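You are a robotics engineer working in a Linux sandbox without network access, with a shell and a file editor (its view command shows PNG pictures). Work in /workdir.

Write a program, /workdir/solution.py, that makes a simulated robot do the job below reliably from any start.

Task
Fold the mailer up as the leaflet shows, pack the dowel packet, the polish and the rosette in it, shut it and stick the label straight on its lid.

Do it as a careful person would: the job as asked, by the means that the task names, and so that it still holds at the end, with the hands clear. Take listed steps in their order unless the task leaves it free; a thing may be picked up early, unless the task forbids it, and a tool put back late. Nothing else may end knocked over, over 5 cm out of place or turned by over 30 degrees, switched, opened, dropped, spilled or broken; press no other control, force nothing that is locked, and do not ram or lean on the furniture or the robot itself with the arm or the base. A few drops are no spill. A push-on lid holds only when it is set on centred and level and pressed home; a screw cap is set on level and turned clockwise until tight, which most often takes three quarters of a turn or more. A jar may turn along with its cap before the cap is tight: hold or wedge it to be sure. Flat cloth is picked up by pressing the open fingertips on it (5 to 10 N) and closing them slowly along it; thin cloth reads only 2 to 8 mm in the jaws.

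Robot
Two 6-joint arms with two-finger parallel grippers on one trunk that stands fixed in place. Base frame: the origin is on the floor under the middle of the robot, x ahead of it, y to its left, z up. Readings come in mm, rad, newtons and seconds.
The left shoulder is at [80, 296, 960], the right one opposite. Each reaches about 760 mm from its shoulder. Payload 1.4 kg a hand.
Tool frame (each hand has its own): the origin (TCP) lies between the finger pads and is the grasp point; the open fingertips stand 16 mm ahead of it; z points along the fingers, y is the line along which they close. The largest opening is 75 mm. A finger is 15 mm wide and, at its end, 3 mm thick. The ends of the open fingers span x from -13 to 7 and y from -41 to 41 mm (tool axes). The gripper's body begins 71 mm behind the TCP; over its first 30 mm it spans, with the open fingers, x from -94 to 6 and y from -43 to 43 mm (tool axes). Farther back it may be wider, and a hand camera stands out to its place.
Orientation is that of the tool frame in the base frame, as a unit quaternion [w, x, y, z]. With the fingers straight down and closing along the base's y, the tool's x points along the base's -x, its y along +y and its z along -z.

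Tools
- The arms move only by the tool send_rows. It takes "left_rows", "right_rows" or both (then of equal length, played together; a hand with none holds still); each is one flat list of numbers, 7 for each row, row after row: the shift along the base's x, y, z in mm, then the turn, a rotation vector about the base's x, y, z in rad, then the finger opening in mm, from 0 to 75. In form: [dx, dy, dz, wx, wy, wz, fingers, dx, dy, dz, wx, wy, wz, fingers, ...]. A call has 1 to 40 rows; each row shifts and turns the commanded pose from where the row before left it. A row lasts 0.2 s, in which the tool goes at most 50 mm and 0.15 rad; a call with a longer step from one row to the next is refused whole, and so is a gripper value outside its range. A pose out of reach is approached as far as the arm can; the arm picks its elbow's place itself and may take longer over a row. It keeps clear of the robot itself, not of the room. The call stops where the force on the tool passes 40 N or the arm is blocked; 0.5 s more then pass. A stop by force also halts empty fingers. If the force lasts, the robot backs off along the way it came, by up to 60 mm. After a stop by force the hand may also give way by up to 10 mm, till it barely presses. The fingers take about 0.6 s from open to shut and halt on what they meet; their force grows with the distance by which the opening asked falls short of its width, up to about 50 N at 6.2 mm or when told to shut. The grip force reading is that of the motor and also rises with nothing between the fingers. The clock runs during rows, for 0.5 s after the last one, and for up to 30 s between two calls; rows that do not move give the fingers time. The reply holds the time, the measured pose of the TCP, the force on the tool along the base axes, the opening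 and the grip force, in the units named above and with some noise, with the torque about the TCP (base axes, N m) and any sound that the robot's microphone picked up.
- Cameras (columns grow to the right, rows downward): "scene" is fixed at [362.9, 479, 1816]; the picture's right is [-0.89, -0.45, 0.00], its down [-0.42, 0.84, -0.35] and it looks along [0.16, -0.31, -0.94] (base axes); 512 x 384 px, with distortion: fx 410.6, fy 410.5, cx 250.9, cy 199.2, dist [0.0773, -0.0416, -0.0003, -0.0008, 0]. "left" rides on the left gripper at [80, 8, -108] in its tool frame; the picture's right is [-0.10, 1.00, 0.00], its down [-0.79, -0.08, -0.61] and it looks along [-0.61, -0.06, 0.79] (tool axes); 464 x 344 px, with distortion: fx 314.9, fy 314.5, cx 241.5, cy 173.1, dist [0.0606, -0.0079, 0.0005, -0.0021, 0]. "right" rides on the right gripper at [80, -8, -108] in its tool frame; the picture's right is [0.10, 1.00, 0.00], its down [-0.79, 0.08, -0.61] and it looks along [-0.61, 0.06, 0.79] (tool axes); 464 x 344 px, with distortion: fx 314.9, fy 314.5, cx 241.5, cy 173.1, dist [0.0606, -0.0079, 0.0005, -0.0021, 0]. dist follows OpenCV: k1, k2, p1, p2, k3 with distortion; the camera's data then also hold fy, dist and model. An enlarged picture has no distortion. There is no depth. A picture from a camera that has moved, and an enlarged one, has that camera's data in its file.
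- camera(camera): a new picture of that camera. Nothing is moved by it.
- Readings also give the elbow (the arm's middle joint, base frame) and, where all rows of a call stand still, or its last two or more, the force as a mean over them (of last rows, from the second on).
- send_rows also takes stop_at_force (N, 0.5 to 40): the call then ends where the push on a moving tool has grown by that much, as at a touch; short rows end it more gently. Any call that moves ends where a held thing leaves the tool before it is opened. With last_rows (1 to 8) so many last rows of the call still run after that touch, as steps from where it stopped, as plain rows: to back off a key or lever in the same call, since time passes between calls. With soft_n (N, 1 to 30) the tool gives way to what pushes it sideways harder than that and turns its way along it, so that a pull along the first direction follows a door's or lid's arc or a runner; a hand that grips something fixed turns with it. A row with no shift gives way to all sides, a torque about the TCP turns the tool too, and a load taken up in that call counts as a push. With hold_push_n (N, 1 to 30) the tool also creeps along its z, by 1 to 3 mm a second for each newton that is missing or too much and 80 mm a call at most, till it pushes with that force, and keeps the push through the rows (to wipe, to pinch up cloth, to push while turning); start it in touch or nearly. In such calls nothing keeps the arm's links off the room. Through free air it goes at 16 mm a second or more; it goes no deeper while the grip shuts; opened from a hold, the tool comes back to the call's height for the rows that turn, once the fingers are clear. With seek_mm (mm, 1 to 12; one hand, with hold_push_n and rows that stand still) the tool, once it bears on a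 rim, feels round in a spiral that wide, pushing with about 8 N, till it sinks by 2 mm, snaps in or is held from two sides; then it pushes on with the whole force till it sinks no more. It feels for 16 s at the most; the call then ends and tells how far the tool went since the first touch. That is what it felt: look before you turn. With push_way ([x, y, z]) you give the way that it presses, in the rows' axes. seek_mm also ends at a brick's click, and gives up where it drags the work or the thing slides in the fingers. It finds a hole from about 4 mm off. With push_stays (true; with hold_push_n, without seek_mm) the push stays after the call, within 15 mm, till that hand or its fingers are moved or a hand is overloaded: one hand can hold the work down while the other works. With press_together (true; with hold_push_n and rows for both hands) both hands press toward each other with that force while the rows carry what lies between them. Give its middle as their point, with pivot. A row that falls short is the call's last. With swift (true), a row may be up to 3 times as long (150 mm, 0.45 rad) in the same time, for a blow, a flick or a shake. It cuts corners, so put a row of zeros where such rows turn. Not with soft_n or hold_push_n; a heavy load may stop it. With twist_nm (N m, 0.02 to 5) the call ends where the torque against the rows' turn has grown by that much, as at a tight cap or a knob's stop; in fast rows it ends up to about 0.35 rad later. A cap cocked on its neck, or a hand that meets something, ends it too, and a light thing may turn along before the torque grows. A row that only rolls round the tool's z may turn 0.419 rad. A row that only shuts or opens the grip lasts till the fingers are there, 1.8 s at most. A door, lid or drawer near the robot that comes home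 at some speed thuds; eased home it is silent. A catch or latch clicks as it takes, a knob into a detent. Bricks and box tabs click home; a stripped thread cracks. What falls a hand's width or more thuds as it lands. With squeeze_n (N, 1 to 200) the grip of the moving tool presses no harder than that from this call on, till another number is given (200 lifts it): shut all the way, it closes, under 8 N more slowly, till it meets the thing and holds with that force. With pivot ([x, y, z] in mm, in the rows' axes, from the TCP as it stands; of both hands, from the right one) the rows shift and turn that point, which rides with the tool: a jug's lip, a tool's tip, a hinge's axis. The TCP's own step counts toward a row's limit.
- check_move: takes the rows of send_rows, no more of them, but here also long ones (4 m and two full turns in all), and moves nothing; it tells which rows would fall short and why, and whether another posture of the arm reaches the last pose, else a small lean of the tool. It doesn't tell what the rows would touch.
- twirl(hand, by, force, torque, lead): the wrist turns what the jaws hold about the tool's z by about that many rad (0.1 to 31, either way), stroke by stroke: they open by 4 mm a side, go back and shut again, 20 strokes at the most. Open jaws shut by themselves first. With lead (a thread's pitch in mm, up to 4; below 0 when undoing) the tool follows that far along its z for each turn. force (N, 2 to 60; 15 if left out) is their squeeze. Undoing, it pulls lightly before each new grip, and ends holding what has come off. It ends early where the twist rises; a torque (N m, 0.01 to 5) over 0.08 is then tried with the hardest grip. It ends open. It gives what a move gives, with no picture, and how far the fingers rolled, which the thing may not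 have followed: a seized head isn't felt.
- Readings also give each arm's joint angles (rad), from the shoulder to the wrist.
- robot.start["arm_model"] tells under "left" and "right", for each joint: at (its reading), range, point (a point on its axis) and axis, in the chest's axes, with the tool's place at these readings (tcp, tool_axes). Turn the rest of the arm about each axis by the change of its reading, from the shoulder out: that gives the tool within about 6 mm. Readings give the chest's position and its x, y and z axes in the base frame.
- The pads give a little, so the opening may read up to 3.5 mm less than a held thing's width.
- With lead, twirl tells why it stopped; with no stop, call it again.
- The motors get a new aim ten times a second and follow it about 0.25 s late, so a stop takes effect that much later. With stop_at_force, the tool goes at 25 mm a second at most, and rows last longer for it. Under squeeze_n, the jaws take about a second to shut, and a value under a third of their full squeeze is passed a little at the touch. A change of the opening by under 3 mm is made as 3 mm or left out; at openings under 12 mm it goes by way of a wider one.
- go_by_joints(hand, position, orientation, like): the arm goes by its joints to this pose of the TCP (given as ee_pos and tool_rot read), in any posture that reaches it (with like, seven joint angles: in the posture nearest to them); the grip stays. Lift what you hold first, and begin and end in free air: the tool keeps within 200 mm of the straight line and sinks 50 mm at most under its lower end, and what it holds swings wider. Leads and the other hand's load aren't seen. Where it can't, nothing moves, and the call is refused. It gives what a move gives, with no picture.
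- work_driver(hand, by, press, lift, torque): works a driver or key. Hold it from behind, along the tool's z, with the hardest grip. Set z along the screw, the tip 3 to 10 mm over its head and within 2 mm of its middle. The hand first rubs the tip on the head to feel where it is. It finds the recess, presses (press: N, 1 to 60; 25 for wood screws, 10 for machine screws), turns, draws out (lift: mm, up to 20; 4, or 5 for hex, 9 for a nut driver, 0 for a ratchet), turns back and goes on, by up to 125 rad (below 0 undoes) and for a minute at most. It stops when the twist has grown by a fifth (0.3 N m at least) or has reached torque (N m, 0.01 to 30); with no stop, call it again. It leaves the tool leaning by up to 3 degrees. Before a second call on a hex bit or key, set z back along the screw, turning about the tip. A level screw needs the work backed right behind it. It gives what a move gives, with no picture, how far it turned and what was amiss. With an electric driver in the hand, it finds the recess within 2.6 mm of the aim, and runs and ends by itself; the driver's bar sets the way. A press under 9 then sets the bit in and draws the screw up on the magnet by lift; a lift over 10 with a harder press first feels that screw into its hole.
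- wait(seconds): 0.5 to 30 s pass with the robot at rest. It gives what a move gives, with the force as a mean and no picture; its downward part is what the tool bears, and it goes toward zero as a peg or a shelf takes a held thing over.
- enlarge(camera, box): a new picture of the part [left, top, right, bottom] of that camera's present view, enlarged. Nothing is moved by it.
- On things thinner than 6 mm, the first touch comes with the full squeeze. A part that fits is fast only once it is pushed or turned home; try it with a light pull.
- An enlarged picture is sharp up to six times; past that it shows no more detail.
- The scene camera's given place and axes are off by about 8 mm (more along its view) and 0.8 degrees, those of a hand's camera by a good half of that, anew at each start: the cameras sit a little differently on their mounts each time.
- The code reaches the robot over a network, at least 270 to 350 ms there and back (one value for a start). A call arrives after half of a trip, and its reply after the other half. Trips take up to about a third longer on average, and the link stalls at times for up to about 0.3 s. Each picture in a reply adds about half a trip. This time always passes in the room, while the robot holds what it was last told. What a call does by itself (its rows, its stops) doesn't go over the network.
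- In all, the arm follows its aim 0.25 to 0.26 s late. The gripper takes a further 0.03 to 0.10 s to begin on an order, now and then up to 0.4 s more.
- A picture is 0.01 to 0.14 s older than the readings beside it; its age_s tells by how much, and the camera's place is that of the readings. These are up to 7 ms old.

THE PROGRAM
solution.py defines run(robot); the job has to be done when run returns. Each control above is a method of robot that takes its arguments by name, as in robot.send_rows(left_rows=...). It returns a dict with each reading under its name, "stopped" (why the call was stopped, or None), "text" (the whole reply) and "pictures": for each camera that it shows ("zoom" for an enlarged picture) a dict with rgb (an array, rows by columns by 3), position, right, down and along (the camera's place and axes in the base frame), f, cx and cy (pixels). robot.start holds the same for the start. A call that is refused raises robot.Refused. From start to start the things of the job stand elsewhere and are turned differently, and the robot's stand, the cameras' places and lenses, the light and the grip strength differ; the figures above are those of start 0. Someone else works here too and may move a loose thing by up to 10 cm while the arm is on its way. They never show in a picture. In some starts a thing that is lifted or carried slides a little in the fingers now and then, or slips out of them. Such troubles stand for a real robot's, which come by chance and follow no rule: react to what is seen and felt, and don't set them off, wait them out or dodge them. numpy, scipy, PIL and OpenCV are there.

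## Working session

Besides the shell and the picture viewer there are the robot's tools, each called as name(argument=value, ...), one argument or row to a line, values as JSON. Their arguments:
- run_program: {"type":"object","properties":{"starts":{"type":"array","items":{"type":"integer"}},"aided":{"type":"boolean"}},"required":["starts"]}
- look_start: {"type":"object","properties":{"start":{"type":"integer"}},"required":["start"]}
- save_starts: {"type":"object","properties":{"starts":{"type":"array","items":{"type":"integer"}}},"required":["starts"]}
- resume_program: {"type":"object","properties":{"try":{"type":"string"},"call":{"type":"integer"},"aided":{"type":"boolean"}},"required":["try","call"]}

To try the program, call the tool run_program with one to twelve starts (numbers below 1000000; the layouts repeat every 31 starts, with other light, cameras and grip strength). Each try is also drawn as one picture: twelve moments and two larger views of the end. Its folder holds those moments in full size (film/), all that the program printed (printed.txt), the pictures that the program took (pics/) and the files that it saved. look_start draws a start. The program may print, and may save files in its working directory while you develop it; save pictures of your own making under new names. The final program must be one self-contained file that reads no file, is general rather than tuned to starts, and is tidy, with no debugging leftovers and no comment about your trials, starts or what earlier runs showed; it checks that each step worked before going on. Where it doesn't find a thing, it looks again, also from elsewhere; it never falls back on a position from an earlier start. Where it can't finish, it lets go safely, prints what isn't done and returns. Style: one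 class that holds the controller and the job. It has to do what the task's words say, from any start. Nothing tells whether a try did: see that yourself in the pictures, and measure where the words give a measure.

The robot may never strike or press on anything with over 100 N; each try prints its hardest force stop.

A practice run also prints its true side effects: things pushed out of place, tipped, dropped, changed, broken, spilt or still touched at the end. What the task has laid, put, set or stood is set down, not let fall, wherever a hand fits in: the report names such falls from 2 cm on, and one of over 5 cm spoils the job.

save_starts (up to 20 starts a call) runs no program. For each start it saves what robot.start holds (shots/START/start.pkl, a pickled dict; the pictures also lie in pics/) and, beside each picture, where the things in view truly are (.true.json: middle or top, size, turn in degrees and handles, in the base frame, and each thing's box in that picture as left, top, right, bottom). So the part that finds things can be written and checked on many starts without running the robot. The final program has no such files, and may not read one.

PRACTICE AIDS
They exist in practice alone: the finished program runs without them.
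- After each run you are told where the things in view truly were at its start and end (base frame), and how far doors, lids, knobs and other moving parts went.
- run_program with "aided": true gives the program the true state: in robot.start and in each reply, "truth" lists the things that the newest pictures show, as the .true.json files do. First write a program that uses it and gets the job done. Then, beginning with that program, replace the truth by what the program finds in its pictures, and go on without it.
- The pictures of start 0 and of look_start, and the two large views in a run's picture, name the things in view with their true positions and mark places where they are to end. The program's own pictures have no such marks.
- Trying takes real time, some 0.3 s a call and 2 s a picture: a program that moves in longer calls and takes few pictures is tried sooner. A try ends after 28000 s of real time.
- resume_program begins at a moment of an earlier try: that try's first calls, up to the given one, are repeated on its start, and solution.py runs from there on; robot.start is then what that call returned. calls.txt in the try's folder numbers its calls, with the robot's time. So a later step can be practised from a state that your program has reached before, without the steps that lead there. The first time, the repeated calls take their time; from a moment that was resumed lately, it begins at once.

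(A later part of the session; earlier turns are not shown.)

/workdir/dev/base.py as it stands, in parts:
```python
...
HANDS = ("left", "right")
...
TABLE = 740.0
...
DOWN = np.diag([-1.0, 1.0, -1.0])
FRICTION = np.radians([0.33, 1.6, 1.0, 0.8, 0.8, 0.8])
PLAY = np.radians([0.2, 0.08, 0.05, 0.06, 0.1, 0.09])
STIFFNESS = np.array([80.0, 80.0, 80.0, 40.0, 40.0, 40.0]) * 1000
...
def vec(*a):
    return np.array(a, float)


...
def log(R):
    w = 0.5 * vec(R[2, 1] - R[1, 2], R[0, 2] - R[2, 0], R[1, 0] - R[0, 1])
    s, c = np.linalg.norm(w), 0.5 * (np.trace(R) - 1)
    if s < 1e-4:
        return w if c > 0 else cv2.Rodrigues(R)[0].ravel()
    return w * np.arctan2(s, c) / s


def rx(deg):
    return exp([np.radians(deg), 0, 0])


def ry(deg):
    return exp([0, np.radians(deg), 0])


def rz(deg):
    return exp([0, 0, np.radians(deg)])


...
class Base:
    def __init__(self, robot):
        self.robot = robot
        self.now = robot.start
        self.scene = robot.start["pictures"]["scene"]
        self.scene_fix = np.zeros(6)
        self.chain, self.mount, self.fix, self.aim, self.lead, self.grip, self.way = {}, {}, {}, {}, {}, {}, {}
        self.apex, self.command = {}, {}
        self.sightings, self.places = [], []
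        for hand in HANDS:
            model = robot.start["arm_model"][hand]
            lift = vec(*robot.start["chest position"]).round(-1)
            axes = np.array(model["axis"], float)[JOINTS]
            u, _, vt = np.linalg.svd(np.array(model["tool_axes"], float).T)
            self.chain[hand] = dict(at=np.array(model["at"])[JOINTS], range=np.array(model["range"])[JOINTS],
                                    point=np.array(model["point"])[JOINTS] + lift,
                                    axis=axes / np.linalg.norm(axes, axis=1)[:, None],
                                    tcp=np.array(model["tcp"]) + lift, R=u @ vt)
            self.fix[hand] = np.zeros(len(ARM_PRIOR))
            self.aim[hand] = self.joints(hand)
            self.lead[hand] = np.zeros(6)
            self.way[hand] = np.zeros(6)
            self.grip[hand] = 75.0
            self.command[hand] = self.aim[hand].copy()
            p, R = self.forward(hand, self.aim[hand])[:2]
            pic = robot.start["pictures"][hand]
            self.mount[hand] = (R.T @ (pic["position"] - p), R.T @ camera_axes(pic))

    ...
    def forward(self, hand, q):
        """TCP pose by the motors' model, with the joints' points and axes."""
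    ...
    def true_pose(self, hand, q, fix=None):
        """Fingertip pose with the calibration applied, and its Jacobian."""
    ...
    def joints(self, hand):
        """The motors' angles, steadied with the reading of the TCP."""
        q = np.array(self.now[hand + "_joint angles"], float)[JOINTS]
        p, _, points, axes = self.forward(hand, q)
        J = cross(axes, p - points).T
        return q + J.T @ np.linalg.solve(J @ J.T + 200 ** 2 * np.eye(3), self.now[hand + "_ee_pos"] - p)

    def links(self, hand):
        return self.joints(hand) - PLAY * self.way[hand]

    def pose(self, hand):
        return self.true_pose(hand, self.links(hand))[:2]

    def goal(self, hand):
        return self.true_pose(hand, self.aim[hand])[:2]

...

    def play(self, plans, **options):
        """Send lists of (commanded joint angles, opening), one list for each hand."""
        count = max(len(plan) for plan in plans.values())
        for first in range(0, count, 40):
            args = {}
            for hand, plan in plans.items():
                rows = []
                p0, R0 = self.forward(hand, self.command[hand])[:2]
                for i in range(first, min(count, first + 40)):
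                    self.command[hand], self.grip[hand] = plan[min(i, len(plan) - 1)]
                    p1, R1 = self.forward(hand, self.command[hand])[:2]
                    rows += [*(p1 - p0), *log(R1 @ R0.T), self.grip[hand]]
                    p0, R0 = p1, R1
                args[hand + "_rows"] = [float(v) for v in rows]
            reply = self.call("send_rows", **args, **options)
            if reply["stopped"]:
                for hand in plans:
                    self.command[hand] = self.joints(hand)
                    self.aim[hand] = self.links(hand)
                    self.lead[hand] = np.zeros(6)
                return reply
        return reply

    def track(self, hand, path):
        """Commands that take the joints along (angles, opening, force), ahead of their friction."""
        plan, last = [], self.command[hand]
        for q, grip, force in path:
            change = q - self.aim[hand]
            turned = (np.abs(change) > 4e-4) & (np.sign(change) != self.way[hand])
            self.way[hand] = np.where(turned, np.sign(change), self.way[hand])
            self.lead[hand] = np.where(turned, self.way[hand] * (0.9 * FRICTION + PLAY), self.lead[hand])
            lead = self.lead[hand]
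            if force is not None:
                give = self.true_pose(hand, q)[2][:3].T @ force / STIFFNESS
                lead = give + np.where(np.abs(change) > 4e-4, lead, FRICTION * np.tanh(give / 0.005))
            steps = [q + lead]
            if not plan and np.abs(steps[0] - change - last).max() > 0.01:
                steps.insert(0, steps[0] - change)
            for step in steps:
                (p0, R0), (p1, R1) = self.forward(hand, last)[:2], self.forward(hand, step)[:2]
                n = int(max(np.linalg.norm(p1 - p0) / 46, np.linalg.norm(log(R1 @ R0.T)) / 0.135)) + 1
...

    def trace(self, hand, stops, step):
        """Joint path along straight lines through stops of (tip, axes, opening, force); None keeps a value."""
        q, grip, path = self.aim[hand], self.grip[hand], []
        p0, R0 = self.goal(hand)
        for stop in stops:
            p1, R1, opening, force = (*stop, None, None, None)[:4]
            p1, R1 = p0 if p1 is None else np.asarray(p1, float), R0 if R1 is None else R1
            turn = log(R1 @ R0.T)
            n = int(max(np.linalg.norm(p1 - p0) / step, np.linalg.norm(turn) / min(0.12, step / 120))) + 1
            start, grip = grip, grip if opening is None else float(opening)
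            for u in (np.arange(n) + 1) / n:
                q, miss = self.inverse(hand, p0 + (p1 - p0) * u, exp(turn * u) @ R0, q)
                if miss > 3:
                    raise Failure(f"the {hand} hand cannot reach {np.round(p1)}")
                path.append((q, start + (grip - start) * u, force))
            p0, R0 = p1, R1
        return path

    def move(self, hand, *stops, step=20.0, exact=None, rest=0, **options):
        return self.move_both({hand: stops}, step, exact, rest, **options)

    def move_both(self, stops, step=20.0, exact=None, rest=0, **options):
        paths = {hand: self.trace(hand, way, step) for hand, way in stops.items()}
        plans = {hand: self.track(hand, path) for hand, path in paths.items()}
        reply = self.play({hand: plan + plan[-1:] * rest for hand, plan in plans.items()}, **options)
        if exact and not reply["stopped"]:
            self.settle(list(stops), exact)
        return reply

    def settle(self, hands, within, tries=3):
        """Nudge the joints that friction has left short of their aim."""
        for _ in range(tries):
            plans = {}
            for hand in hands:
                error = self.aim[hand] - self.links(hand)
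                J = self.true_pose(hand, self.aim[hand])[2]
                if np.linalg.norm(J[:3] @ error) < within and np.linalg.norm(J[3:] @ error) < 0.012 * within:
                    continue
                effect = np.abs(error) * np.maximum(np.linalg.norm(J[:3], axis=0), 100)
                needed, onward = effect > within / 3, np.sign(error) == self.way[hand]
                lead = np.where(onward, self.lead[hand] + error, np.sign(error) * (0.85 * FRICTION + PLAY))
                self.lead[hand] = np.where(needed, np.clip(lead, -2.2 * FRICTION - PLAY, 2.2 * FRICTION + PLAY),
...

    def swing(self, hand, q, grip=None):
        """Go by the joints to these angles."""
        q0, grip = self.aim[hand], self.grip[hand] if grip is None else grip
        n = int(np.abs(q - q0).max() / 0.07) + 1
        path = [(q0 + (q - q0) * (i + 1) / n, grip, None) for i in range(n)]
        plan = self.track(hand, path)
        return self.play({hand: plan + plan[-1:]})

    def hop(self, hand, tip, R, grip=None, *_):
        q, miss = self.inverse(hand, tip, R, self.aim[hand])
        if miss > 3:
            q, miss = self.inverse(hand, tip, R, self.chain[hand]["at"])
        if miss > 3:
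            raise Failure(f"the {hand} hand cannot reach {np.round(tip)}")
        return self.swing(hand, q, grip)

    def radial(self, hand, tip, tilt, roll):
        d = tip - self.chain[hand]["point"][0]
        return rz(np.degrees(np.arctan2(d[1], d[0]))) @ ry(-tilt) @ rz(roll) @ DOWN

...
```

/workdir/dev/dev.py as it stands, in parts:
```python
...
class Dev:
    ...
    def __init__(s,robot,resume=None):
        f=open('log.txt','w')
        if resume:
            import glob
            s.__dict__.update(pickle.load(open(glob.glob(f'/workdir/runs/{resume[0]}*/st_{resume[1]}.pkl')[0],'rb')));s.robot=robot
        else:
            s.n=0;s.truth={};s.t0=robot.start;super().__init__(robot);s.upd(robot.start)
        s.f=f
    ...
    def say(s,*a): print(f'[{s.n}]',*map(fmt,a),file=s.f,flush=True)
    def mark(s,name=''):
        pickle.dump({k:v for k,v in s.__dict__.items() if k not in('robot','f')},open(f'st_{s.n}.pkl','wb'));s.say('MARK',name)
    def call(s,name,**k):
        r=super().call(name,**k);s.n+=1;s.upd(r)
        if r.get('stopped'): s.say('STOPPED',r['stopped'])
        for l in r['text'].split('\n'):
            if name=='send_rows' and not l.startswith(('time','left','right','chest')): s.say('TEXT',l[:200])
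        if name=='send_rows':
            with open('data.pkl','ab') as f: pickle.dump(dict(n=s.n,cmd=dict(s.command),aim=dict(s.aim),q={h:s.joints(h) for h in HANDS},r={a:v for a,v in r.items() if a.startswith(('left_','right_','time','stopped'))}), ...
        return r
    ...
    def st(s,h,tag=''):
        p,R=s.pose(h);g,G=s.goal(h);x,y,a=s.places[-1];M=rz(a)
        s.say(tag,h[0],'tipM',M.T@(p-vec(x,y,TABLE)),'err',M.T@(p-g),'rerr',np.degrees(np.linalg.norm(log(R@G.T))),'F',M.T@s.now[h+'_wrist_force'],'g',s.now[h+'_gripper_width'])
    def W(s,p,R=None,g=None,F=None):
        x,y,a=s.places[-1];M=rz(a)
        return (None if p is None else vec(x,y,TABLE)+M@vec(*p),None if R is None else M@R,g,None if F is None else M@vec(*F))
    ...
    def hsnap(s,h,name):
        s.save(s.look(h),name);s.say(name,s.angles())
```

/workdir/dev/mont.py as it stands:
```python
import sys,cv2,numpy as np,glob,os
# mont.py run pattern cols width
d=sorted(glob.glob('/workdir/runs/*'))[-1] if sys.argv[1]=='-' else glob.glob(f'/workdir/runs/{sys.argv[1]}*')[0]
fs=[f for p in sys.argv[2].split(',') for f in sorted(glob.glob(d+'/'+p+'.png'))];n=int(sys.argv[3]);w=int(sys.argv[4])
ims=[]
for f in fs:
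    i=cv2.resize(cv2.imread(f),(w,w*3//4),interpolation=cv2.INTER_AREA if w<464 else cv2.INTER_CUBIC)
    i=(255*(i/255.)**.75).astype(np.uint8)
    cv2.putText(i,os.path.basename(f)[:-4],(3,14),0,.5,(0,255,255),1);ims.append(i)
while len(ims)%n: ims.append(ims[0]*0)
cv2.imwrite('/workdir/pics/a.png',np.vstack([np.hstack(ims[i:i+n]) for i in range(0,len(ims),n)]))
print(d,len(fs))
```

View /workdir/start0/pics/000_scene.png

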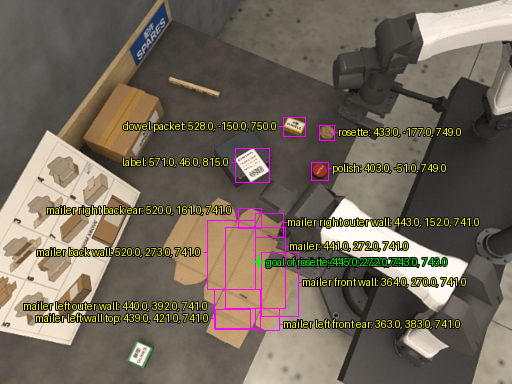

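View /workdir/pics/leaf.png

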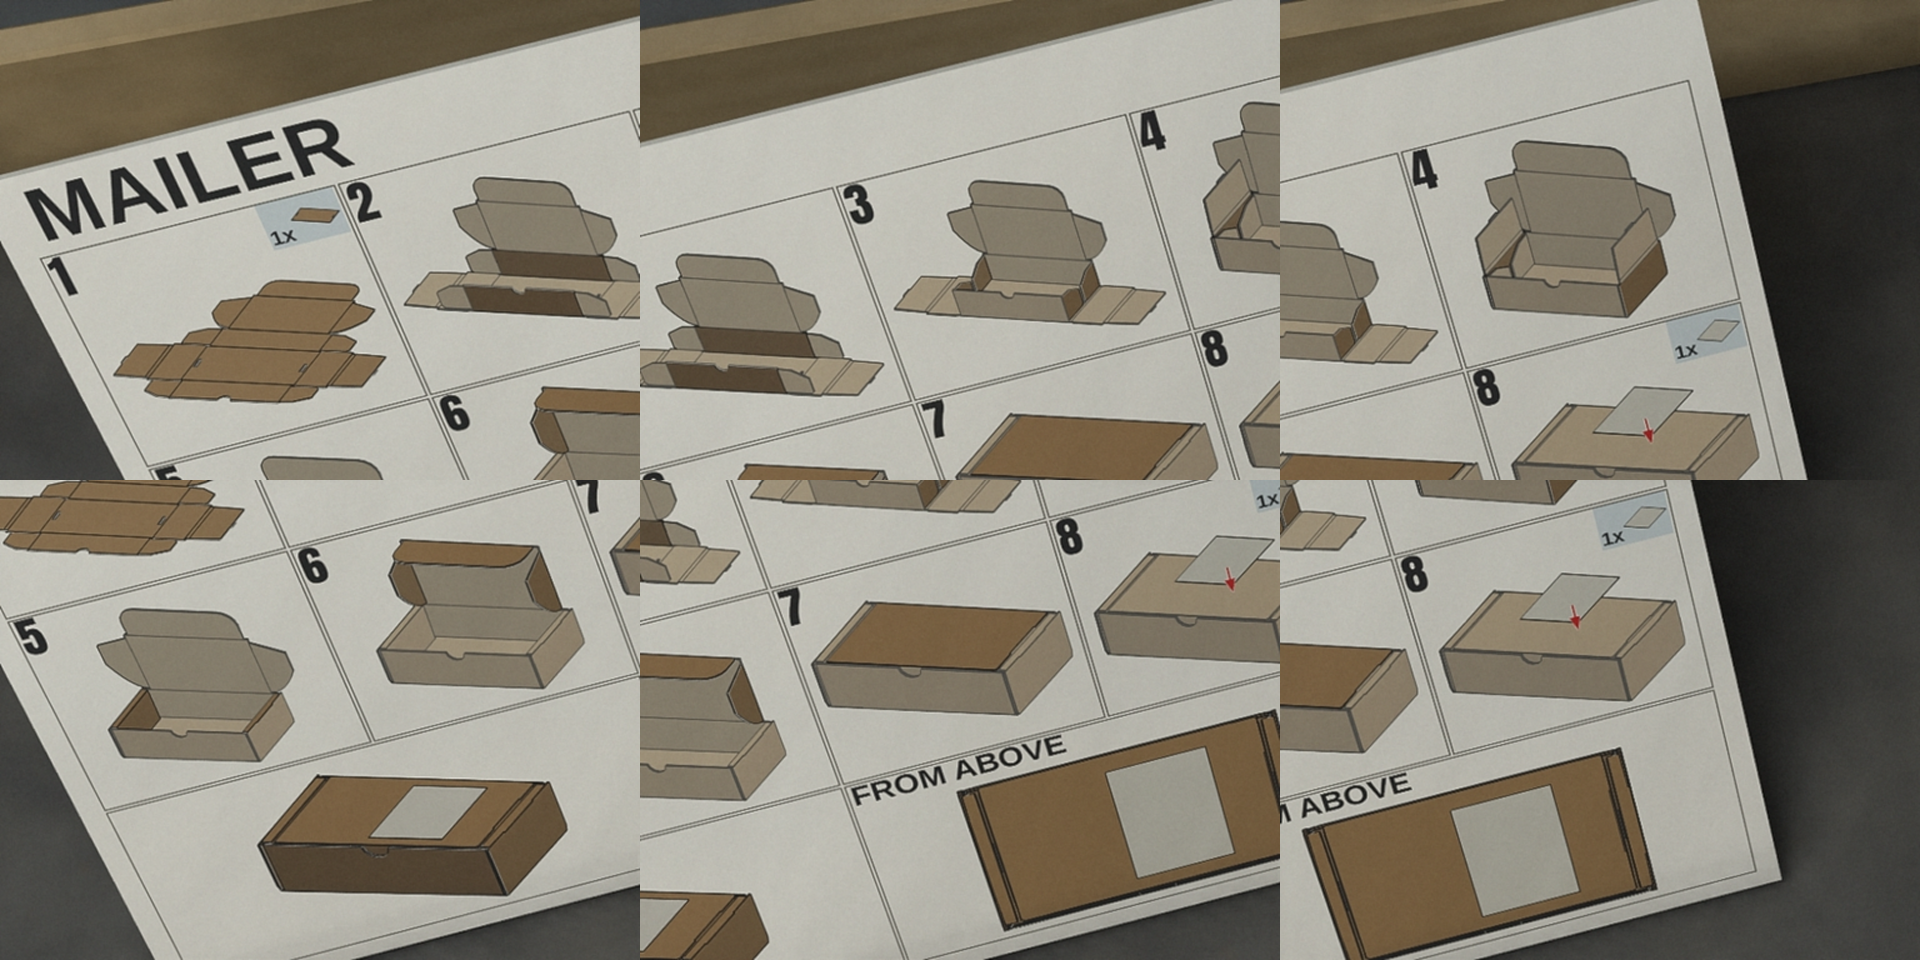

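View /workdir/pics/m0.png

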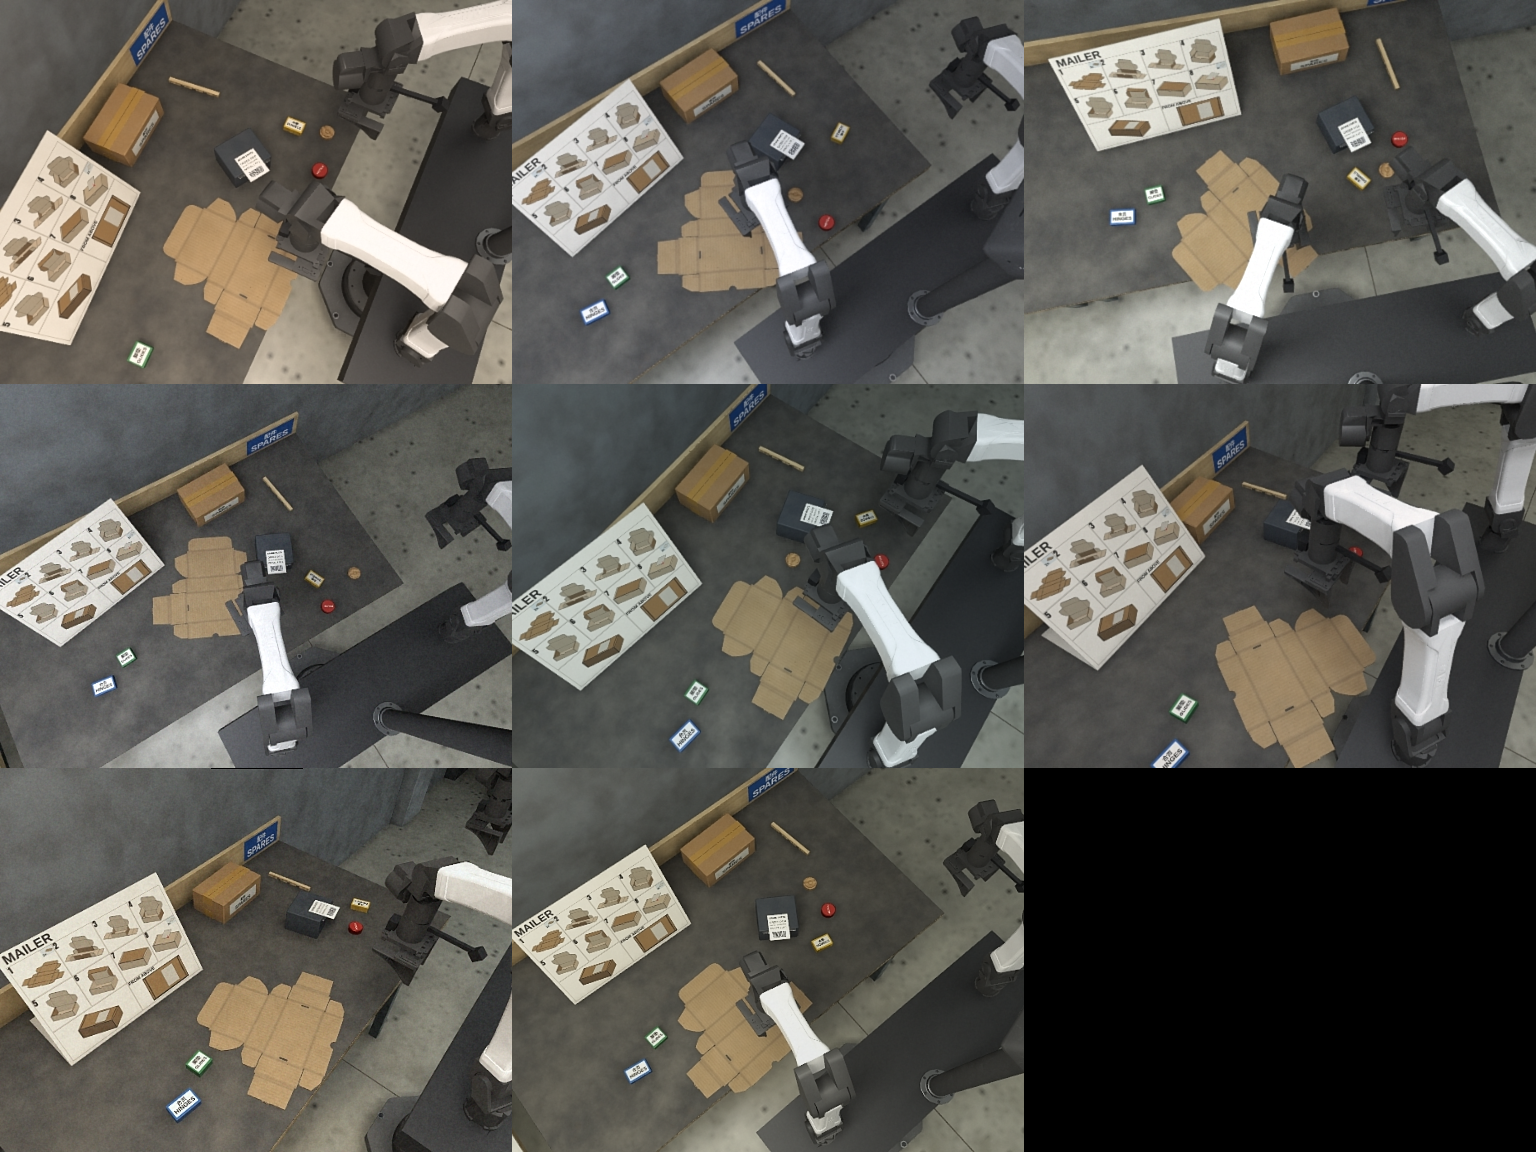

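```bash
cd /workdir; cat > solution.py <<'E'
import sys; sys.path.insert(0,'/workdir/dev')
from dev import *
class J(Dev,Base): pass
def run(robot):
    b=J(robot,('009',44))
    D=rz(90)@DOWN
    p=b.W((135,0,3))[0];R=b.radial('right',p,25,0)
    b.hop('right',p+[0,0,100],R,0);b.move('right',(p+[0,0,10],));b.move('right',(p,),step=5);b.move('right',(p,None,None,vec(0,0,-10)),rest=1);b.st('right')
    D2=rz(-90)@D;x=-45;T=14
    def arc(a,r,t,dz=0): return b.W((x,-51.6-r*np.cos(np.radians(a)),1.5+dz+r*np.sin(np.radians(a))),rx(t)@ry(-15)@D2)
    b.hop('left',*b.W((x,-111,80),rx(T)@ry(-15)@D2,0));b.move('left',b.W((x,-111,14)));b.move('left',b.W((x,-110,8)),step=4,exact=1.2);b.st('left');b.mark('pre')
    for z in (5,3,1,-1):
        b.move('left',b.W((x,-110,z)),step=3);b.st('left')
        if b.pose('left')[0][2]-TABLE>z+1.5: break
    b.hsnap('left','f0')
    for y in (-106,-102,-98):
        b.move('left',b.W((x,y,z)),step=3);b.st('left')
    b.hsnap('left','g0')
    for a in (5,10,15,20,30,40):
        b.move('left',arc(a,46,T),step=3);b.st('left');b.hsnap('left',f'h{a:02d}')
    b.move('left',arc(45,38,25),step=3);b.st('left');b.hsnap('left','h45')
    b.mark('scooped')
    for i,(a,t) in enumerate([(60,25),(90,10),(110,0),(130,0),(150,0),(166,0)]):
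        way=[arc(u,38,25+(t-25)*max(0,(u-59)/(a-59))) for u in np.linspace(30,a,8)]
        b.move('left',*way,step=6);b.st('left');b.hsnap('left',f'k{i}a')
        b.move('left',*way[::-1],step=8);b.hsnap('left',f'k{i}b')
    b.call('wait',seconds=20);b.hsnap('left','l')
E
```

```text
(no output)
```

resume_program(
  try="009_start20",
  call=44,
  aided=true,
)

```text
start 20: the program ran to its end; ended at 226 s after 59 calls; force stops 0; side effects: sp mailer right side is still touched; picture: runs/012_start20/film.png
truly, at the start (base frame, mm): mailer middle [453.0, 93.0, 741.0], turned -108.0 degrees; dowel packet middle [427.0, -198.0, 750.0], turned 113.0 degrees; mailer inside top [456.0, 92.0, 743.0], turned -108.0 degrees; polish middle [323.0, -365.0, 749.0], turned -75.0 degrees; rosette middle [418.0, -281.0, 749.0], turned 3.0 degrees; label middle [587.0, -159.0, 815.0], turned -59.0 degrees; mailer right front ear middle [346.0, 10.0, 741.0], turned to -0.0 degrees (shut 90.0, open 0.0); mailer front wall middle [378.0, 117.0, 741.0], turned to 0.0 degrees (shut 90.0, open 0.0); mailer right outer wall middle [416.0, -21.0, 741.0], turned to -0.0 degrees (shut 90.0, open 0.0); mailer right wall top middle [407.0, -49.0, 741.0], turned to -0.0 degrees (shut 90.0, open 0.0); mailer right inner wall middle [398.0, -77.0, 741.0], turned to 0.0 degrees (shut 90.0, open 0.0); mailer left front ear middle [413.0, 224.0, 741.0], turned to -0.0 degrees (shut 90.0, open 0.0); mailer right back ear middle [492.0, -37.0, 741.0], turned to 0.0 degrees (shut 90.0, open 0.0); mailer back wall middle [527.0, 70.0, 741.0], turned to -0.0 degrees (shut 90.0, open 0.0); mailer left outer wall middle [489.0, 208.0, 741.0], turned to -0.0 degrees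 (shut 90.0, open 0.0); label feeder middle [624.0, -137.0, 777.0], turned -59.0 degrees
truly, at the end (base frame, mm): mailer middle [453.0, 93.0, 742.0], turned -108.0 degrees; dowel packet middle [427.0, -198.0, 750.0], turned 113.0 degrees; mailer inside top [457.0, 92.0, 743.0], turned -108.0 degrees; label middle [587.0, -159.0, 815.0], turned -59.0 degrees; mailer right wall top middle [408.0, -49.0, 741.0], turned to 0.3 degrees (shut 90.0, open 0.0); mailer right outer wall middle [417.0, -21.0, 741.0], turned to -0.0 degrees (shut 90.0, open 0.0); mailer right inner wall middle [399.0, -77.0, 742.0], turned to -0.0 degrees (shut 90.0, open 0.0); mailer front wall middle [379.0, 117.0, 741.0], turned to 0.0 degrees (shut 90.0, open 0.0); mailer left front ear middle [413.0, 224.0, 741.0], turned to -0.0 degrees (shut 90.0, open 0.0); mailer right front ear middle [346.0, 10.0, 741.0], turned to 0.0 degrees (shut 90.0, open 0.0); mailer right back ear middle [492.0, -37.0, 742.0], turned to -0.0 degrees (shut 90.0, open 0.0); mailer left outer wall middle [489.0, 208.0, 742.0], turned to -0.0 degrees (shut 90.0, open 0.0); mailer left wall top middle [498.0, 236.0, 742.0], turned to -0.0 degrees (shut 90.0, open 0.0); mailer left inner wall middle [507.0, 264.0, 742.0], turned to -0.0 degrees (shut 90.0, open 0.0); mailer back wall middle [527.0, 70.0, 742.0], turned to -0.0 degrees (shut 90.0, open 0.0); mailer right lid wing middle [570.0, -50.0, 742.0], turned to -0.0 degrees (shut 90.0, open 0.0)
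truly, parts that move: mailer right front ear turns from 90 (shut) to 0 (open) degrees: -0 at the start, -0 to -0 on the way, 0 at the end; mailer front wall turns from 90 (shut) to 0 (open) degrees: 0 at the start, 0 to 0 on the way, 0 at the end; mailer right outer wall turns from 90 (shut) to 0 (open) degrees: -0 at the start, -0 to -0 on the way, -0 at the end; mailer right wall top turns from 90 (shut) to 0 (open) degrees: -0 at the start, -0 to 0.3 on the way, 0.3 at the end; mailer right inner wall turns from 90 (shut) to 0 (open) degrees: 0 at the start, 0 to 0 on the way, -0 at the end; mailer left front ear turns from 90 (shut) to 0 (open) degrees: -0 at the start, -0 to -0 on the way, -0 at the end; mailer right back ear turns from 90 (shut) to 0 (open) degrees: 0 at the start, 0 to 0 on the way, -0 at the end; mailer back wall turns from 90 (shut) to 0 (open) degrees: -0 at the start, -0 to -0 on the way, -0 at the end
```

```bash
cd /workdir; cat $(ls -d runs/* | tail -1)/log.txt | cut -c1-200; python3 dev/mont.py - 'f*,g*,h*,k1a,k3a,k3b' 4 400
```

```text
[48]  r tipM [137.3, -5.5, -0.4] err [2.3, -5.5, -3.4] rerr 1.1 F [-0.2, -2.3, 13.0] g 0.0
[54]  l tipM [-45.2, -110.1, 8.2] err [-0.1, -0.1, 0.2] rerr 0.3 F [0.2, -0.3, -1.4] g 0.0
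[54] MARK pre
[55]  l tipM [-46.0, -114.1, 1.9] err [-1.0, -4.1, -3.1] rerr 1.0 F [-0.7, -1.1, 5.1] g 0.0
[56]  l tipM [-46.1, -114.2, 1.8] err [-1.1, -4.2, -1.2] rerr 1.0 F [-1.9, -2.0, 6.6] g 0.0
[57]  l tipM [-46.0, -114.1, 1.7] err [-1.0, -4.1, 0.7] rerr 1.0 F [-1.6, -2.3, 9.7] g 0.0
[58]  l tipM [-46.0, -114.1, 1.7] err [-1.0, -4.1, 2.6] rerr 1.0 F [-2.0, -3.2, 11.7] g 0.0
[59] f0 rwt=0
[60]  l tipM [-45.6, -113.7, 1.5] err [-0.6, -7.6, 2.5] rerr 1.8 F [0.3, -5.1, 9.7] g 0.0
[61]  l tipM [-45.6, -113.5, 1.5] err [-0.6, -11.5, 2.5] rerr 2.6 F [0.7, -6.5, 12.6] g 0.0
[62]  l tipM [-45.4, -113.5, 1.4] err [-0.4, -15.5, 2.4] rerr 3.4 F [1.2, -6.9, 12.9] g 0.0
[63] g0 rwt=0
[64]  l tipM [-44.2, -100.9, 5.9] err [0.8, -3.5, 0.4] rerr 1.2 F [0.6, -0.2, -1.3] g 0.0
[65] h05 rwt=0
[66]  l tipM [-44.4, -97.7, 9.9] err [0.6, -0.7, 0.4] rerr 0.4 F [-0.0, 0.4, -1.5] g 0.0
[67] h10 rwt=0
[68]  l tipM [-44.5, -96.5, 13.2] err [0.5, -0.4, -0.3] rerr 0.2 F [0.8, -0.9, -1.6] g 0.0
[69] h15 rwt=0
[70]  l tipM [-44.3, -95.3, 17.6] err [0.7, -0.4, 0.4] rerr 0.2 F [0.6, 0.1, -0.5] g 0.0
[71] h20 rwt=0
[72]  l tipM [-44.8, -92.2, 24.3] err [0.2, -0.7, -0.2] rerr 0.2 F [0.1, 0.7, -0.9] g 0.0
[73] h30 rwt=0
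[74]  l tipM [-44.8, -87.7, 31.1] err [0.2, -0.9, -0.0] rerr 0.2 F [0.2, -0.5, -0.8] g 0.0
[75] h40 rwt=0
[76]  l tipM [-45.4, -81.1, 28.1] err [-0.4, -2.6, -0.3] rerr 0.9 F [0.4, 1.5, -0.3] g 0.0
[77] h45 rwt=0
[77] MARK scooped
[78]  l tipM [-45.6, -71.1, 31.6] err [-0.6, -0.5, -2.8] rerr 0.4 F [0.1, -1.5, 0.5] g 0.0
[79] k0a rwt=0
[81] k0b rwt=0
[82]  l tipM [-44.5, -50.0, 38.1] err [0.5, 1.6, -1.4] rerr 0.4 F [-0.1, -1.5, 0.2] g 0.0
[83] k1a rwt=0
[85] k1b rwt=0
[86]  l tipM [-44.9, -35.9, 35.4] err [0.1, 2.7, -1.8] rerr 0.8 F [1.1, -1.4, -0.4] g 0.0
[87] k2a rwt=0
[89] k2b rwt=0
[90]  l tipM [-44.7, -25.4, 29.3] err [0.3, 1.8, -1.3] rerr 0.6 F [-0.5, -1.3, 0.0] g 0.0
[91] k3a rwt=0
[93] k3b rwt=0
[94]  l tipM [-46.1, -16.4, 18.9] err [-1.1, 2.3, -1.6] rerr 0.4 F [0.1, -2.1, 0.5] g 0.0
[95] k4a rwt=0
[97] k4b rwt=0
[98]  l tipM [-45.6, -16.2, 8.8] err [-0.6, -1.5, -1.9] rerr 0.2 F [0.1, -2.6, 0.8] g 0.0
[99] k5a rwt=0
[101] k5b rwt=0
[103] l rwt=0
/workdir/runs/012_start20 13
```

```bash
cd /workdir; cat > dev/lag.py <<'E'
import pickle,sys,glob,numpy as np
np.set_printoptions(precision=2,suppress=True,linewidth=200)
def load(run):
    f=open(glob.glob(f'/workdir/runs/{run}*/data.pkl')[0],'rb');out=[]
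    while 1:
        try: out.append(pickle.load(f))
        except EOFError: return out
if __name__=='__main__':
    D=load(sys.argv[1]);h=sys.argv[2];last=None
    for d in D:
        q=d['q'][h]
        if last is not None and np.abs(d['cmd'][h]-lc).max()>1e-6:
            print(d['n'],'dq',np.degrees(q-last),'lag',np.degrees(d['cmd'][h]-q),'err',np.degrees(q-d['aim'][h]))
        last=q;lc=d['cmd'][h]
E
python3 dev/lag.py 012 left
```

```text
49 dq [ 60.57  -9.6   47.17 -52.4  -14.93 -47.89] lag [ 0.67 -1.56  1.19 -1.29 -0.85 -0.39] err [-0.18  0.04 -0.24  0.51  0.03 -0.42]
50 dq [  0.53  11.89   5.47 -15.62   0.02  -0.12] lag [ 0.23  0.99  0.79 -2.17 -0.86 -0.18] err [ 0.26  0.53  0.16  1.39  0.04 -0.63]
51 dq [-0.    1.51  0.03 -2.45  0.    0.  ] lag [ 0.22  0.84  0.76 -1.08 -0.86 -0.19] err [ 0.27  0.68  0.19  0.3   0.04 -0.62]
52 dq [-0.42 -0.68 -0.45 -0.34 -0.22  0.29] lag [-0.33 -1.43 -0.65 -1.09 -0.78  1.1 ] err [-0.15 -0.01 -0.25 -0.04 -0.18 -0.33]
53 dq [-0.12 -0.09  0.45 -0.59  0.    0.68] lag [-0.21 -1.42  0.71 -0.51 -0.78  0.84] err [-0.27 -0.09  0.19 -0.63 -0.17  0.35]
54 dq [ 0.39 -0.12 -0.02  0.4  -0.02 -0.28] lag [ 0.36 -1.3  -1.07  0.97 -0.76 -0.84] err [ 0.12 -0.21  0.17 -0.23 -0.2   0.07]
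55 dq [-0.02  1.39  0.01  0.01  0.12 -0.46] lag [ 0.38  0.97  0.88 -1.29 -0.88 -0.37] err [ 0.1   0.55  0.07  0.51 -0.08 -0.4 ]
56 dq [-0.01  0.01  0.   -0.    0.01 -0.  ] lag [ 0.4   1.37  0.95 -1.78 -0.89 -0.37] err [ 0.08  0.15  0.    1.   -0.07 -0.4 ]
57 dq [ 0.01  0.01  0.03 -0.1  -0.01  0.  ] lag [ 0.39  1.78  0.98 -2.16 -0.88 -0.37] err [ 0.09 -0.26 -0.03  1.38 -0.08 -0.4 ]
58 dq [ 0.    0.01 -0.   -0.   -0.   -0.  ] lag [ 0.39  2.18  1.04 -2.64 -0.88 -0.37] err [ 0.09 -0.66 -0.09  1.86 -0.08 -0.4 ]
60 dq [-0.39  0.44 -1.12  1.49 -0.09  0.06] lag [-0.25  2.31 -0.75 -2.1  -0.8  -0.48] err [-0.24 -0.79 -0.2   2.88 -0.16 -0.29]
61 dq [-0.02  0.41 -1.    1.41 -0.02 -0.  ] lag [-0.29  2.47 -0.79 -3.05 -0.79 -0.53] err [-0.2  -0.95 -0.16  3.83 -0.17 -0.24]
62 dq [-0.    0.43 -0.99  1.4  -0.06  0.  ] lag [-0.35  2.62 -0.84 -3.96 -0.75 -0.59] err [-0.15 -1.1  -0.11  4.74 -0.21 -0.18]
64 dq [-0.01 -0.23 -0.8  -1.38 -0.11 -0.  ] lag [-0.35 -1.4  -0.39 -1.03 -0.65 -0.61] err [-0.15 -0.12 -0.56  1.81 -0.31 -0.16]
66 dq [-0.09 -0.68 -0.02 -0.13 -0.01 -0.  ] lag [-0.28 -1.42 -0.65  0.09 -0.63 -0.62] err [-0.22 -0.1  -0.3   0.69 -0.32 -0.15]
68 dq [-0.02 -0.6  -0.04  0.31  0.01  0.  ] lag [-0.27 -1.43 -1.    0.79 -0.65 -0.64] err [-0.22 -0.09  0.05 -0.01 -0.31 -0.13]
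70 dq [ 0.   -0.7  -0.41  1.01 -0.   -0.06] lag [-0.3  -1.27 -1.08  0.8  -0.65 -0.6 ] err [-0.2  -0.25  0.13 -0.02 -0.31 -0.17]
72 dq [-0.12 -0.71 -1.21  2.01  0.   -0.11] lag [-0.23 -1.35 -1.12  0.85 -0.67 -0.54] err [-0.27 -0.17  0.17 -0.07 -0.29 -0.23]
74 dq [-0.06 -0.43 -1.6   2.08 -0.    0.  ] lag [-0.24 -1.31 -1.1   0.75 -0.68 -0.61] err [-0.25 -0.21  0.15  0.03 -0.27 -0.16]
76 dq [  0.61  -2.55  10.29 -17.9    0.9    0.11] lag [ 0.51 -1.29  1.16 -2.02  1.07  1.01] err [-0.01 -0.23 -0.21  1.24 -0.25 -0.2 ]
78 dq [-0.31  0.87 -2.21  1.    0.47 -0.11] lag [-0.3   0.86 -0.8   0.85  0.55 -0.62] err [-0.2   0.66 -0.15 -0.07  0.27 -0.19]
80 dq [ 0.49  0.67  4.49 -4.49 -0.02  0.28] lag [ 0.43  1.02  0.7  -1.19  0.66  0.93] err [ 0.07  0.5   0.25  0.41  0.16 -0.12]
82 dq [ -1.13   8.64 -27.87  32.9   -1.36  -0.69] lag [-0.44  1.22 -1.01  1.43 -0.9  -0.75] err [-0.06  0.3   0.06 -0.65  0.08 -0.06]
84 dq [  1.1   -8.61  27.53 -32.3    1.2    0.98] lag [ 0.46  0.98  1.06 -1.8   0.82  0.64] err [ 0.03  0.54 -0.11  1.02  0.    0.17]
86 dq [ -1.52  18.77 -45.35  49.67  -1.73  -1.5 ] lag [-0.4   1.37 -1.24  1.86 -0.95 -0.63] err [-0.1   0.15  0.29 -1.08  0.13 -0.18]
88 dq [  1.33 -18.88  46.01 -50.26   1.62   1.04] lag [ 0.65  1.09  0.4  -1.21  0.93  1.1 ] err [-0.15  0.43  0.55  0.43 -0.11 -0.29]
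90 dq [ -1.45  21.74 -49.54  51.07  -1.79  -1.04] lag [-0.36  1.47 -1.29  1.68 -0.78 -0.71] err [-0.14  0.05  0.34 -0.9  -0.04 -0.1 ]
92 dq [  1.45 -21.57  49.29 -51.01   1.8    1.21] lag [ 0.65  0.92  0.64 -1.26  0.92  0.93] err [-0.15  0.6   0.31  0.48 -0.1  -0.12]
94 dq [ -1.65  24.77 -52.46  51.34  -1.69  -1.49] lag [-0.2   1.07 -0.62  1.06 -0.89 -0.48] err [-0.29  0.45 -0.33 -0.28  0.07 -0.33]
96 dq [  1.67 -24.86  52.44 -50.95   1.51   1.31] lag [ 0.63  1.01  0.66 -1.65  1.11  1.1 ] err [-0.13  0.51  0.29  0.87 -0.29 -0.29]
98 dq [ -1.59  26.28 -52.43  49.74  -1.5   -1.2 ] lag [-0.31  1.56 -1.63  1.36 -0.9  -0.61] err [-0.19 -0.04  0.68 -0.58  0.08 -0.2 ]
100 dq [  1.69 -26.13  52.4  -49.79   1.56   1.26] lag [ 0.53  0.86  0.69 -1.6   1.04  1.05] err [-0.03  0.66  0.26  0.82 -0.22 -0.24]
```

```bash
cd /workdir; python3 - <<'E'
s=open('dev/base.py').read()
a=s.index("    def play(self");b=s.index("    def trace(self")
s=s[:a]+'''    def play(self, plans, **options):
        """Send lists of (commanded joint angles, opening), one list for each hand."""
        count = max(len(plan) for plan in plans.values())
        for first in range(0, count, 40):
            args = {}
            for hand, plan in plans.items():
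                rows = []
                p0, R0 = self.forward(hand, self.command[hand])[:2]
                for i in range(first, min(count, first + 40)):
                    self.command[hand], self.grip[hand] = plan[min(i, len(plan) - 1)]
                    p1, R1 = self.forward(hand, self.command[hand])[:2]
                    rows += [*(p1 - p0), *log(R1 @ R0.T), self.grip[hand]]
                    p0, R0 = p1, R1
                args[hand + "_rows"] = [float(v) for v in rows]
            reply = self.call("send_rows", **args, **options)
            if reply["stopped"]:
                for hand in plans:
                    self.command[hand] = self.joints(hand)
                    self.aim[hand] = self.links(hand)
                return reply
        return reply

    def track(self, hand, path):
        """Commands that take the joints along (angles, opening, force), ahead of their friction."""
        plan, last, (low, high) = [], self.command[hand], self.band[hand]
        at = self.links(hand)
        lead = np.clip(last - at, low - PLAY, high + PLAY)
        for q, grip, force in path:
            change = q - at
            moves = np.abs(change) > DEADBAND
            self.way[hand] = np.where(moves, np.sign(change), self.way[hand])
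            lead = np.where(moves, np.where(change > 0, high + PLAY, low - PLAY), lead)
            steps = [np.where(moves, q, at) + lead]
            if force is not None:
                give = self.true_pose(hand, q)[2][:3].T @ force / STIFFNESS
                hold = (high + low) / 2 + (high - low) / 2 * np.tanh(give / 0.005)
                steps = [q + give + np.where(np.abs(q - self.aim[hand]) > 4e-4, lead, hold)]
            if not plan and np.abs(steps[0] - q + self.aim[hand] - last).max() > 0.01:
                steps.insert(0, steps[0] - q + self.aim[hand])
            for step in steps:
                (p0, R0), (p1, R1) = self.forward(hand, last)[:2], self.forward(hand, step)[:2]
                n = int(max(np.linalg.norm(p1 - p0) / 46, np.linalg.norm(log(R1 @ R0.T)) / 0.135)) + 1
                plan += [(last + (step - last) * (i + 1) / n, grip) for i in range(n)]
                last = step
            at, self.aim[hand] = np.where(moves, q, at), q
        return plan

    def learn_friction(self, hand, before):
        """After a move through free air, the joints' lags show their friction here."""
        q = self.joints(hand)
        lag, way = self.command[hand] - q, self.way[hand]
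        for side, s in enumerate((-1, 1)):
            edge = self.band[hand][side]
            shown = (way == s) & ((np.abs(q - before) > 0.002) | (s * lag > s * edge))
            edge[shown] = s * np.clip(s * lag, 0.3 * FRICTION, 1.7 * FRICTION)[shown]

'''+s[b:]
a=s.index("    def move_both(self");b=s.index("    def swing(self")
s=s[:a]+'''    def move_both(self, stops, step=20.0, exact=None, rest=0, **options):
        """With exact (mm), the move ends in free air and is repeated till the tips are that near."""
        before = {hand: self.joints(hand) for hand in stops}
        paths = {hand: self.trace(hand, way, step) for hand, way in stops.items()}
        plans = {hand: self.track(hand, path) for hand, path in paths.items()}
        reply = self.play({hand: plan + plan[-1:] * (3 if exact else rest) for hand, plan in plans.items()}, **options)
        for again in (True, True, True, False) if exact and not reply["stopped"] else ():
            plans = {}
            for hand in before:
                self.learn_friction(hand, before[hand])
                (p, R), (goal, axes) = self.pose(hand), self.goal(hand)
                if again and np.linalg.norm(np.r_[p - goal, 50 * log(R @ axes.T)]) > exact:
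                    plan = self.track(hand, [(self.aim[hand], self.grip[hand], None)])
                    plans[hand] = plan + plan[-1:] * 2
            before = {hand: self.joints(hand) for hand in plans}
            if plans:
                self.play(plans)
        return reply

'''+s[b:]
s=s.replace("self.aim, self.lead, self.grip","self.aim, self.band, self.grip").replace("self.lead[hand] = np.zeros(6)\n            self.way","self.band[hand] = np.array([-FRICTION, FRICTION])\n            self.way")
s=s.replace("FRICTION = np.radians([0.33, 1.6, 1.0, 0.8, 0.8, 0.8])","FRICTION = np.radians([0.33, 1.2, 0.9, 0.85, 0.75, 0.7])\nDEADBAND = np.radians([0.05, 0.05, 0.07, 0.1, 0.1, 0.3])")
open('dev/base.py','w').write(s)
s=open('dev/dev.py').read()
s=s.replace("s.robot=robot\n","s.robot=robot\n            if not hasattr(s,'band'): s.band={h:np.array([-FRICTION,FRICTION]) for h in HANDS}\n")
open('dev/dev.py','w').write(s)
E
grep -n "lead\b" dev/base.py | head -20
cat > solution.py <<'E'
import sys; sys.path.insert(0,'/workdir/dev')
from dev import *
class J(Dev,Base): pass
def run(robot):
    b=J(robot,('009',44))
    D=rz(90)@DOWN
    p=b.W((135,0,3))[0];R=b.radial('right',p,25,0)
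    b.hop('right',p+[0,0,100],R,0);b.move('right',(p+[0,0,12],),exact=1);b.st('right');b.move('right',(p,),step=4);b.st('right');b.move('right',(p,None,None,vec(0,0,-8)),rest=1);b.st('right')
    D2=rz(-90)@D;x=-45;T=14
    def arc(a,r,t,dz=0): return b.W((x,-51.6-r*np.cos(np.radians(a)),1.5+dz+r*np.sin(np.radians(a))),rx(t)@ry(-15)@D2)
    b.hop('left',*b.W((x,-111,80),rx(T)@ry(-15)@D2,0));b.move('left',b.W((x,-111,14)),exact=1);b.st('left');b.move('left',b.W((x,-109,8)),step=4,exact=.8);b.st('left');b.mark('pre')
    b.say(np.degrees(b.band['left']))
    for z in (6,4,3,2,1,0,-1):
        b.move('left',b.W((x,-109,z)),step=3,rest=1);b.st('left')
        if b.pose('left')[0][2]-TABLE>z+.8 and z<4: break
    z=b.pose('left')[0][2]-TABLE+.3
    b.hsnap('left','f0')
    for y in (-107,-105,-103,-101,-98):
        b.move('left',b.W((x,y,z)),step=3);b.st('left')
    b.hsnap('left','g0')
    for a in (3,6,10,15,20,30,40):
        b.move('left',arc(a,46,T),step=3);b.st('left');b.hsnap('left',f'h{a:02d}')
    b.move('left',arc(45,38,25),step=3);b.st('left');b.hsnap('left','h45')
    b.mark('scooped')
    if b.truth['mailer front wall']['now']<10: return
    for i,(a,t) in enumerate([(60,25),(90,10),(110,0),(130,0),(150,0),(166,0)]):
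        way=[arc(u,38,25+(t-25)*max(0,(u-59)/(a-59))) for u in np.linspace(30,a,8)]
        b.move('left',*way,step=6);b.st('left');b.hsnap('left',f'k{i}a')
        b.move('left',*way[::-1],step=8);b.hsnap('left',f'k{i}b')
    b.call('wait',seconds=20);b.hsnap('left','l')
E
```

```text
242:        lead = np.clip(last - at, low - PLAY, high + PLAY)
247:            lead = np.where(moves, np.where(change > 0, high + PLAY, low - PLAY), lead)
248:            steps = [np.where(moves, q, at) + lead]
252:                steps = [q + give + np.where(np.abs(q - self.aim[hand]) > 4e-4, lead, hold)]
```

resume_program(
  try="009_start20",
  call=44,
  aided=true,
)

```text
start 20: the program ran to its end; ended at 173 s after 43 calls; force stops 0; side effects: sp mailer right side is still touched; picture: runs/013_start20/film.png
truly, at the start (base frame, mm): mailer middle [453.0, 93.0, 741.0], turned -108.0 degrees; dowel packet middle [427.0, -198.0, 750.0], turned 113.0 degrees; mailer inside top [456.0, 92.0, 743.0], turned -108.0 degrees; polish middle [323.0, -365.0, 749.0], turned -75.0 degrees; rosette middle [418.0, -281.0, 749.0], turned 3.0 degrees; label middle [587.0, -159.0, 815.0], turned -59.0 degrees; mailer right front ear middle [346.0, 10.0, 741.0], turned to -0.0 degrees (shut 90.0, open 0.0); mailer front wall middle [378.0, 117.0, 741.0], turned to 0.0 degrees (shut 90.0, open 0.0); mailer right outer wall middle [416.0, -21.0, 741.0], turned to -0.0 degrees (shut 90.0, open 0.0); mailer right wall top middle [407.0, -49.0, 741.0], turned to -0.0 degrees (shut 90.0, open 0.0); mailer right inner wall middle [398.0, -77.0, 741.0], turned to 0.0 degrees (shut 90.0, open 0.0); mailer left front ear middle [413.0, 224.0, 741.0], turned to -0.0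 degrees (shut 90.0, open 0.0); mailer right back ear middle [492.0, -37.0, 741.0], turned to 0.0 degrees (shut 90.0, open 0.0); mailer back wall middle [527.0, 70.0, 741.0], turned to -0.0 degrees (shut 90.0, open 0.0); mailer left outer wall middle [489.0, 208.0, 741.0], turned to -0.0 degrees (shut 90.0, open 0.0); label feeder middle [624.0, -137.0, 777.0], turned -59.0 degrees
truly, at the end (base frame, mm): mailer middle [454.0, 93.0, 742.0], turned -108.0 degrees; mailer inside top [458.0, 92.0, 743.0], turned -108.0 degrees; label middle [587.0, -159.0, 815.0], turned -59.0 degrees; mailer right wall top middle [407.0, -49.0, 741.0], turned to 0.3 degrees (shut 90.0, open 0.0); mailer right outer wall middle [417.0, -21.0, 741.0], turned to -0.0 degrees (shut 90.0, open 0.0); mailer right inner wall middle [398.0, -77.0, 742.0], turned to -0.0 degrees (shut 90.0, open 0.0); mailer front wall middle [380.0, 117.0, 742.0], turned to 0.2 degrees (shut 90.0, open 0.0); mailer left front ear middle [416.0, 224.0, 742.0], turned to -0.0 degrees (shut 90.0, open 0.0); mailer right front ear middle [346.0, 10.0, 742.0], turned to 0.5 degrees (shut 90.0, open 0.0); mailer right back ear middle [492.0, -37.0, 742.0], turned to 0.5 degrees (shut 90.0, open 0.0); mailer left outer wall middle [491.0, 207.0, 742.0], turned to 0.0 degrees (shut 90.0, open 0.0); mailer left wall top middle [500.0, 236.0, 742.0], turned to -0.0 degrees (shut 90.0, open 0.0); mailer left inner wall middle [509.0, 263.0, 742.0], turned to -0.0 degrees (shut 90.0, open 0.0); mailer right lid wing middle [570.0, -51.0, 742.0], turned to 0.4 degrees (shut 90.0, open 0.0); mailer back wall middle [528.0, 69.0, 742.0], turned to -0.0 degrees (shut 90.0, open 0.0); mailer left back ear middle [561.0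, 176.0, 742.0], turned to -0.0 degrees (shut 90.0, open 0.0)
truly, parts that move: mailer right front ear turns from 90 (shut) to 0 (open) degrees: -0 at the start, -0 to 0.5 on the way, 0.5 at the end; mailer front wall turns from 90 (shut) to 0 (open) degrees: 0 at the start, 0 to 0.2 on the way, 0.2 at the end; mailer right outer wall turns from 90 (shut) to 0 (open) degrees: -0 at the start, -0 to 0.4 on the way, -0 at the end; mailer right wall top turns from 90 (shut) to 0 (open) degrees: -0 at the start, -0 to 0.3 on the way, 0.3 at the end; mailer right inner wall turns from 90 (shut) to 0 (open) degrees: 0 at the start, 0 to 0 on the way, -0 at the end; mailer left front ear turns from 90 (shut) to 0 (open) degrees: -0 at the start, -0 to -0 on the way, -0 at the end; mailer right back ear turns from 90 (shut) to 0 (open) degrees: 0 at the start, 0 to 0.5 on the way, 0.5 at the end; mailer back wall turns from 90 (shut) to 0 (open) degrees: -0 at the start, -0 to -0 on the way, -0 at the end
```

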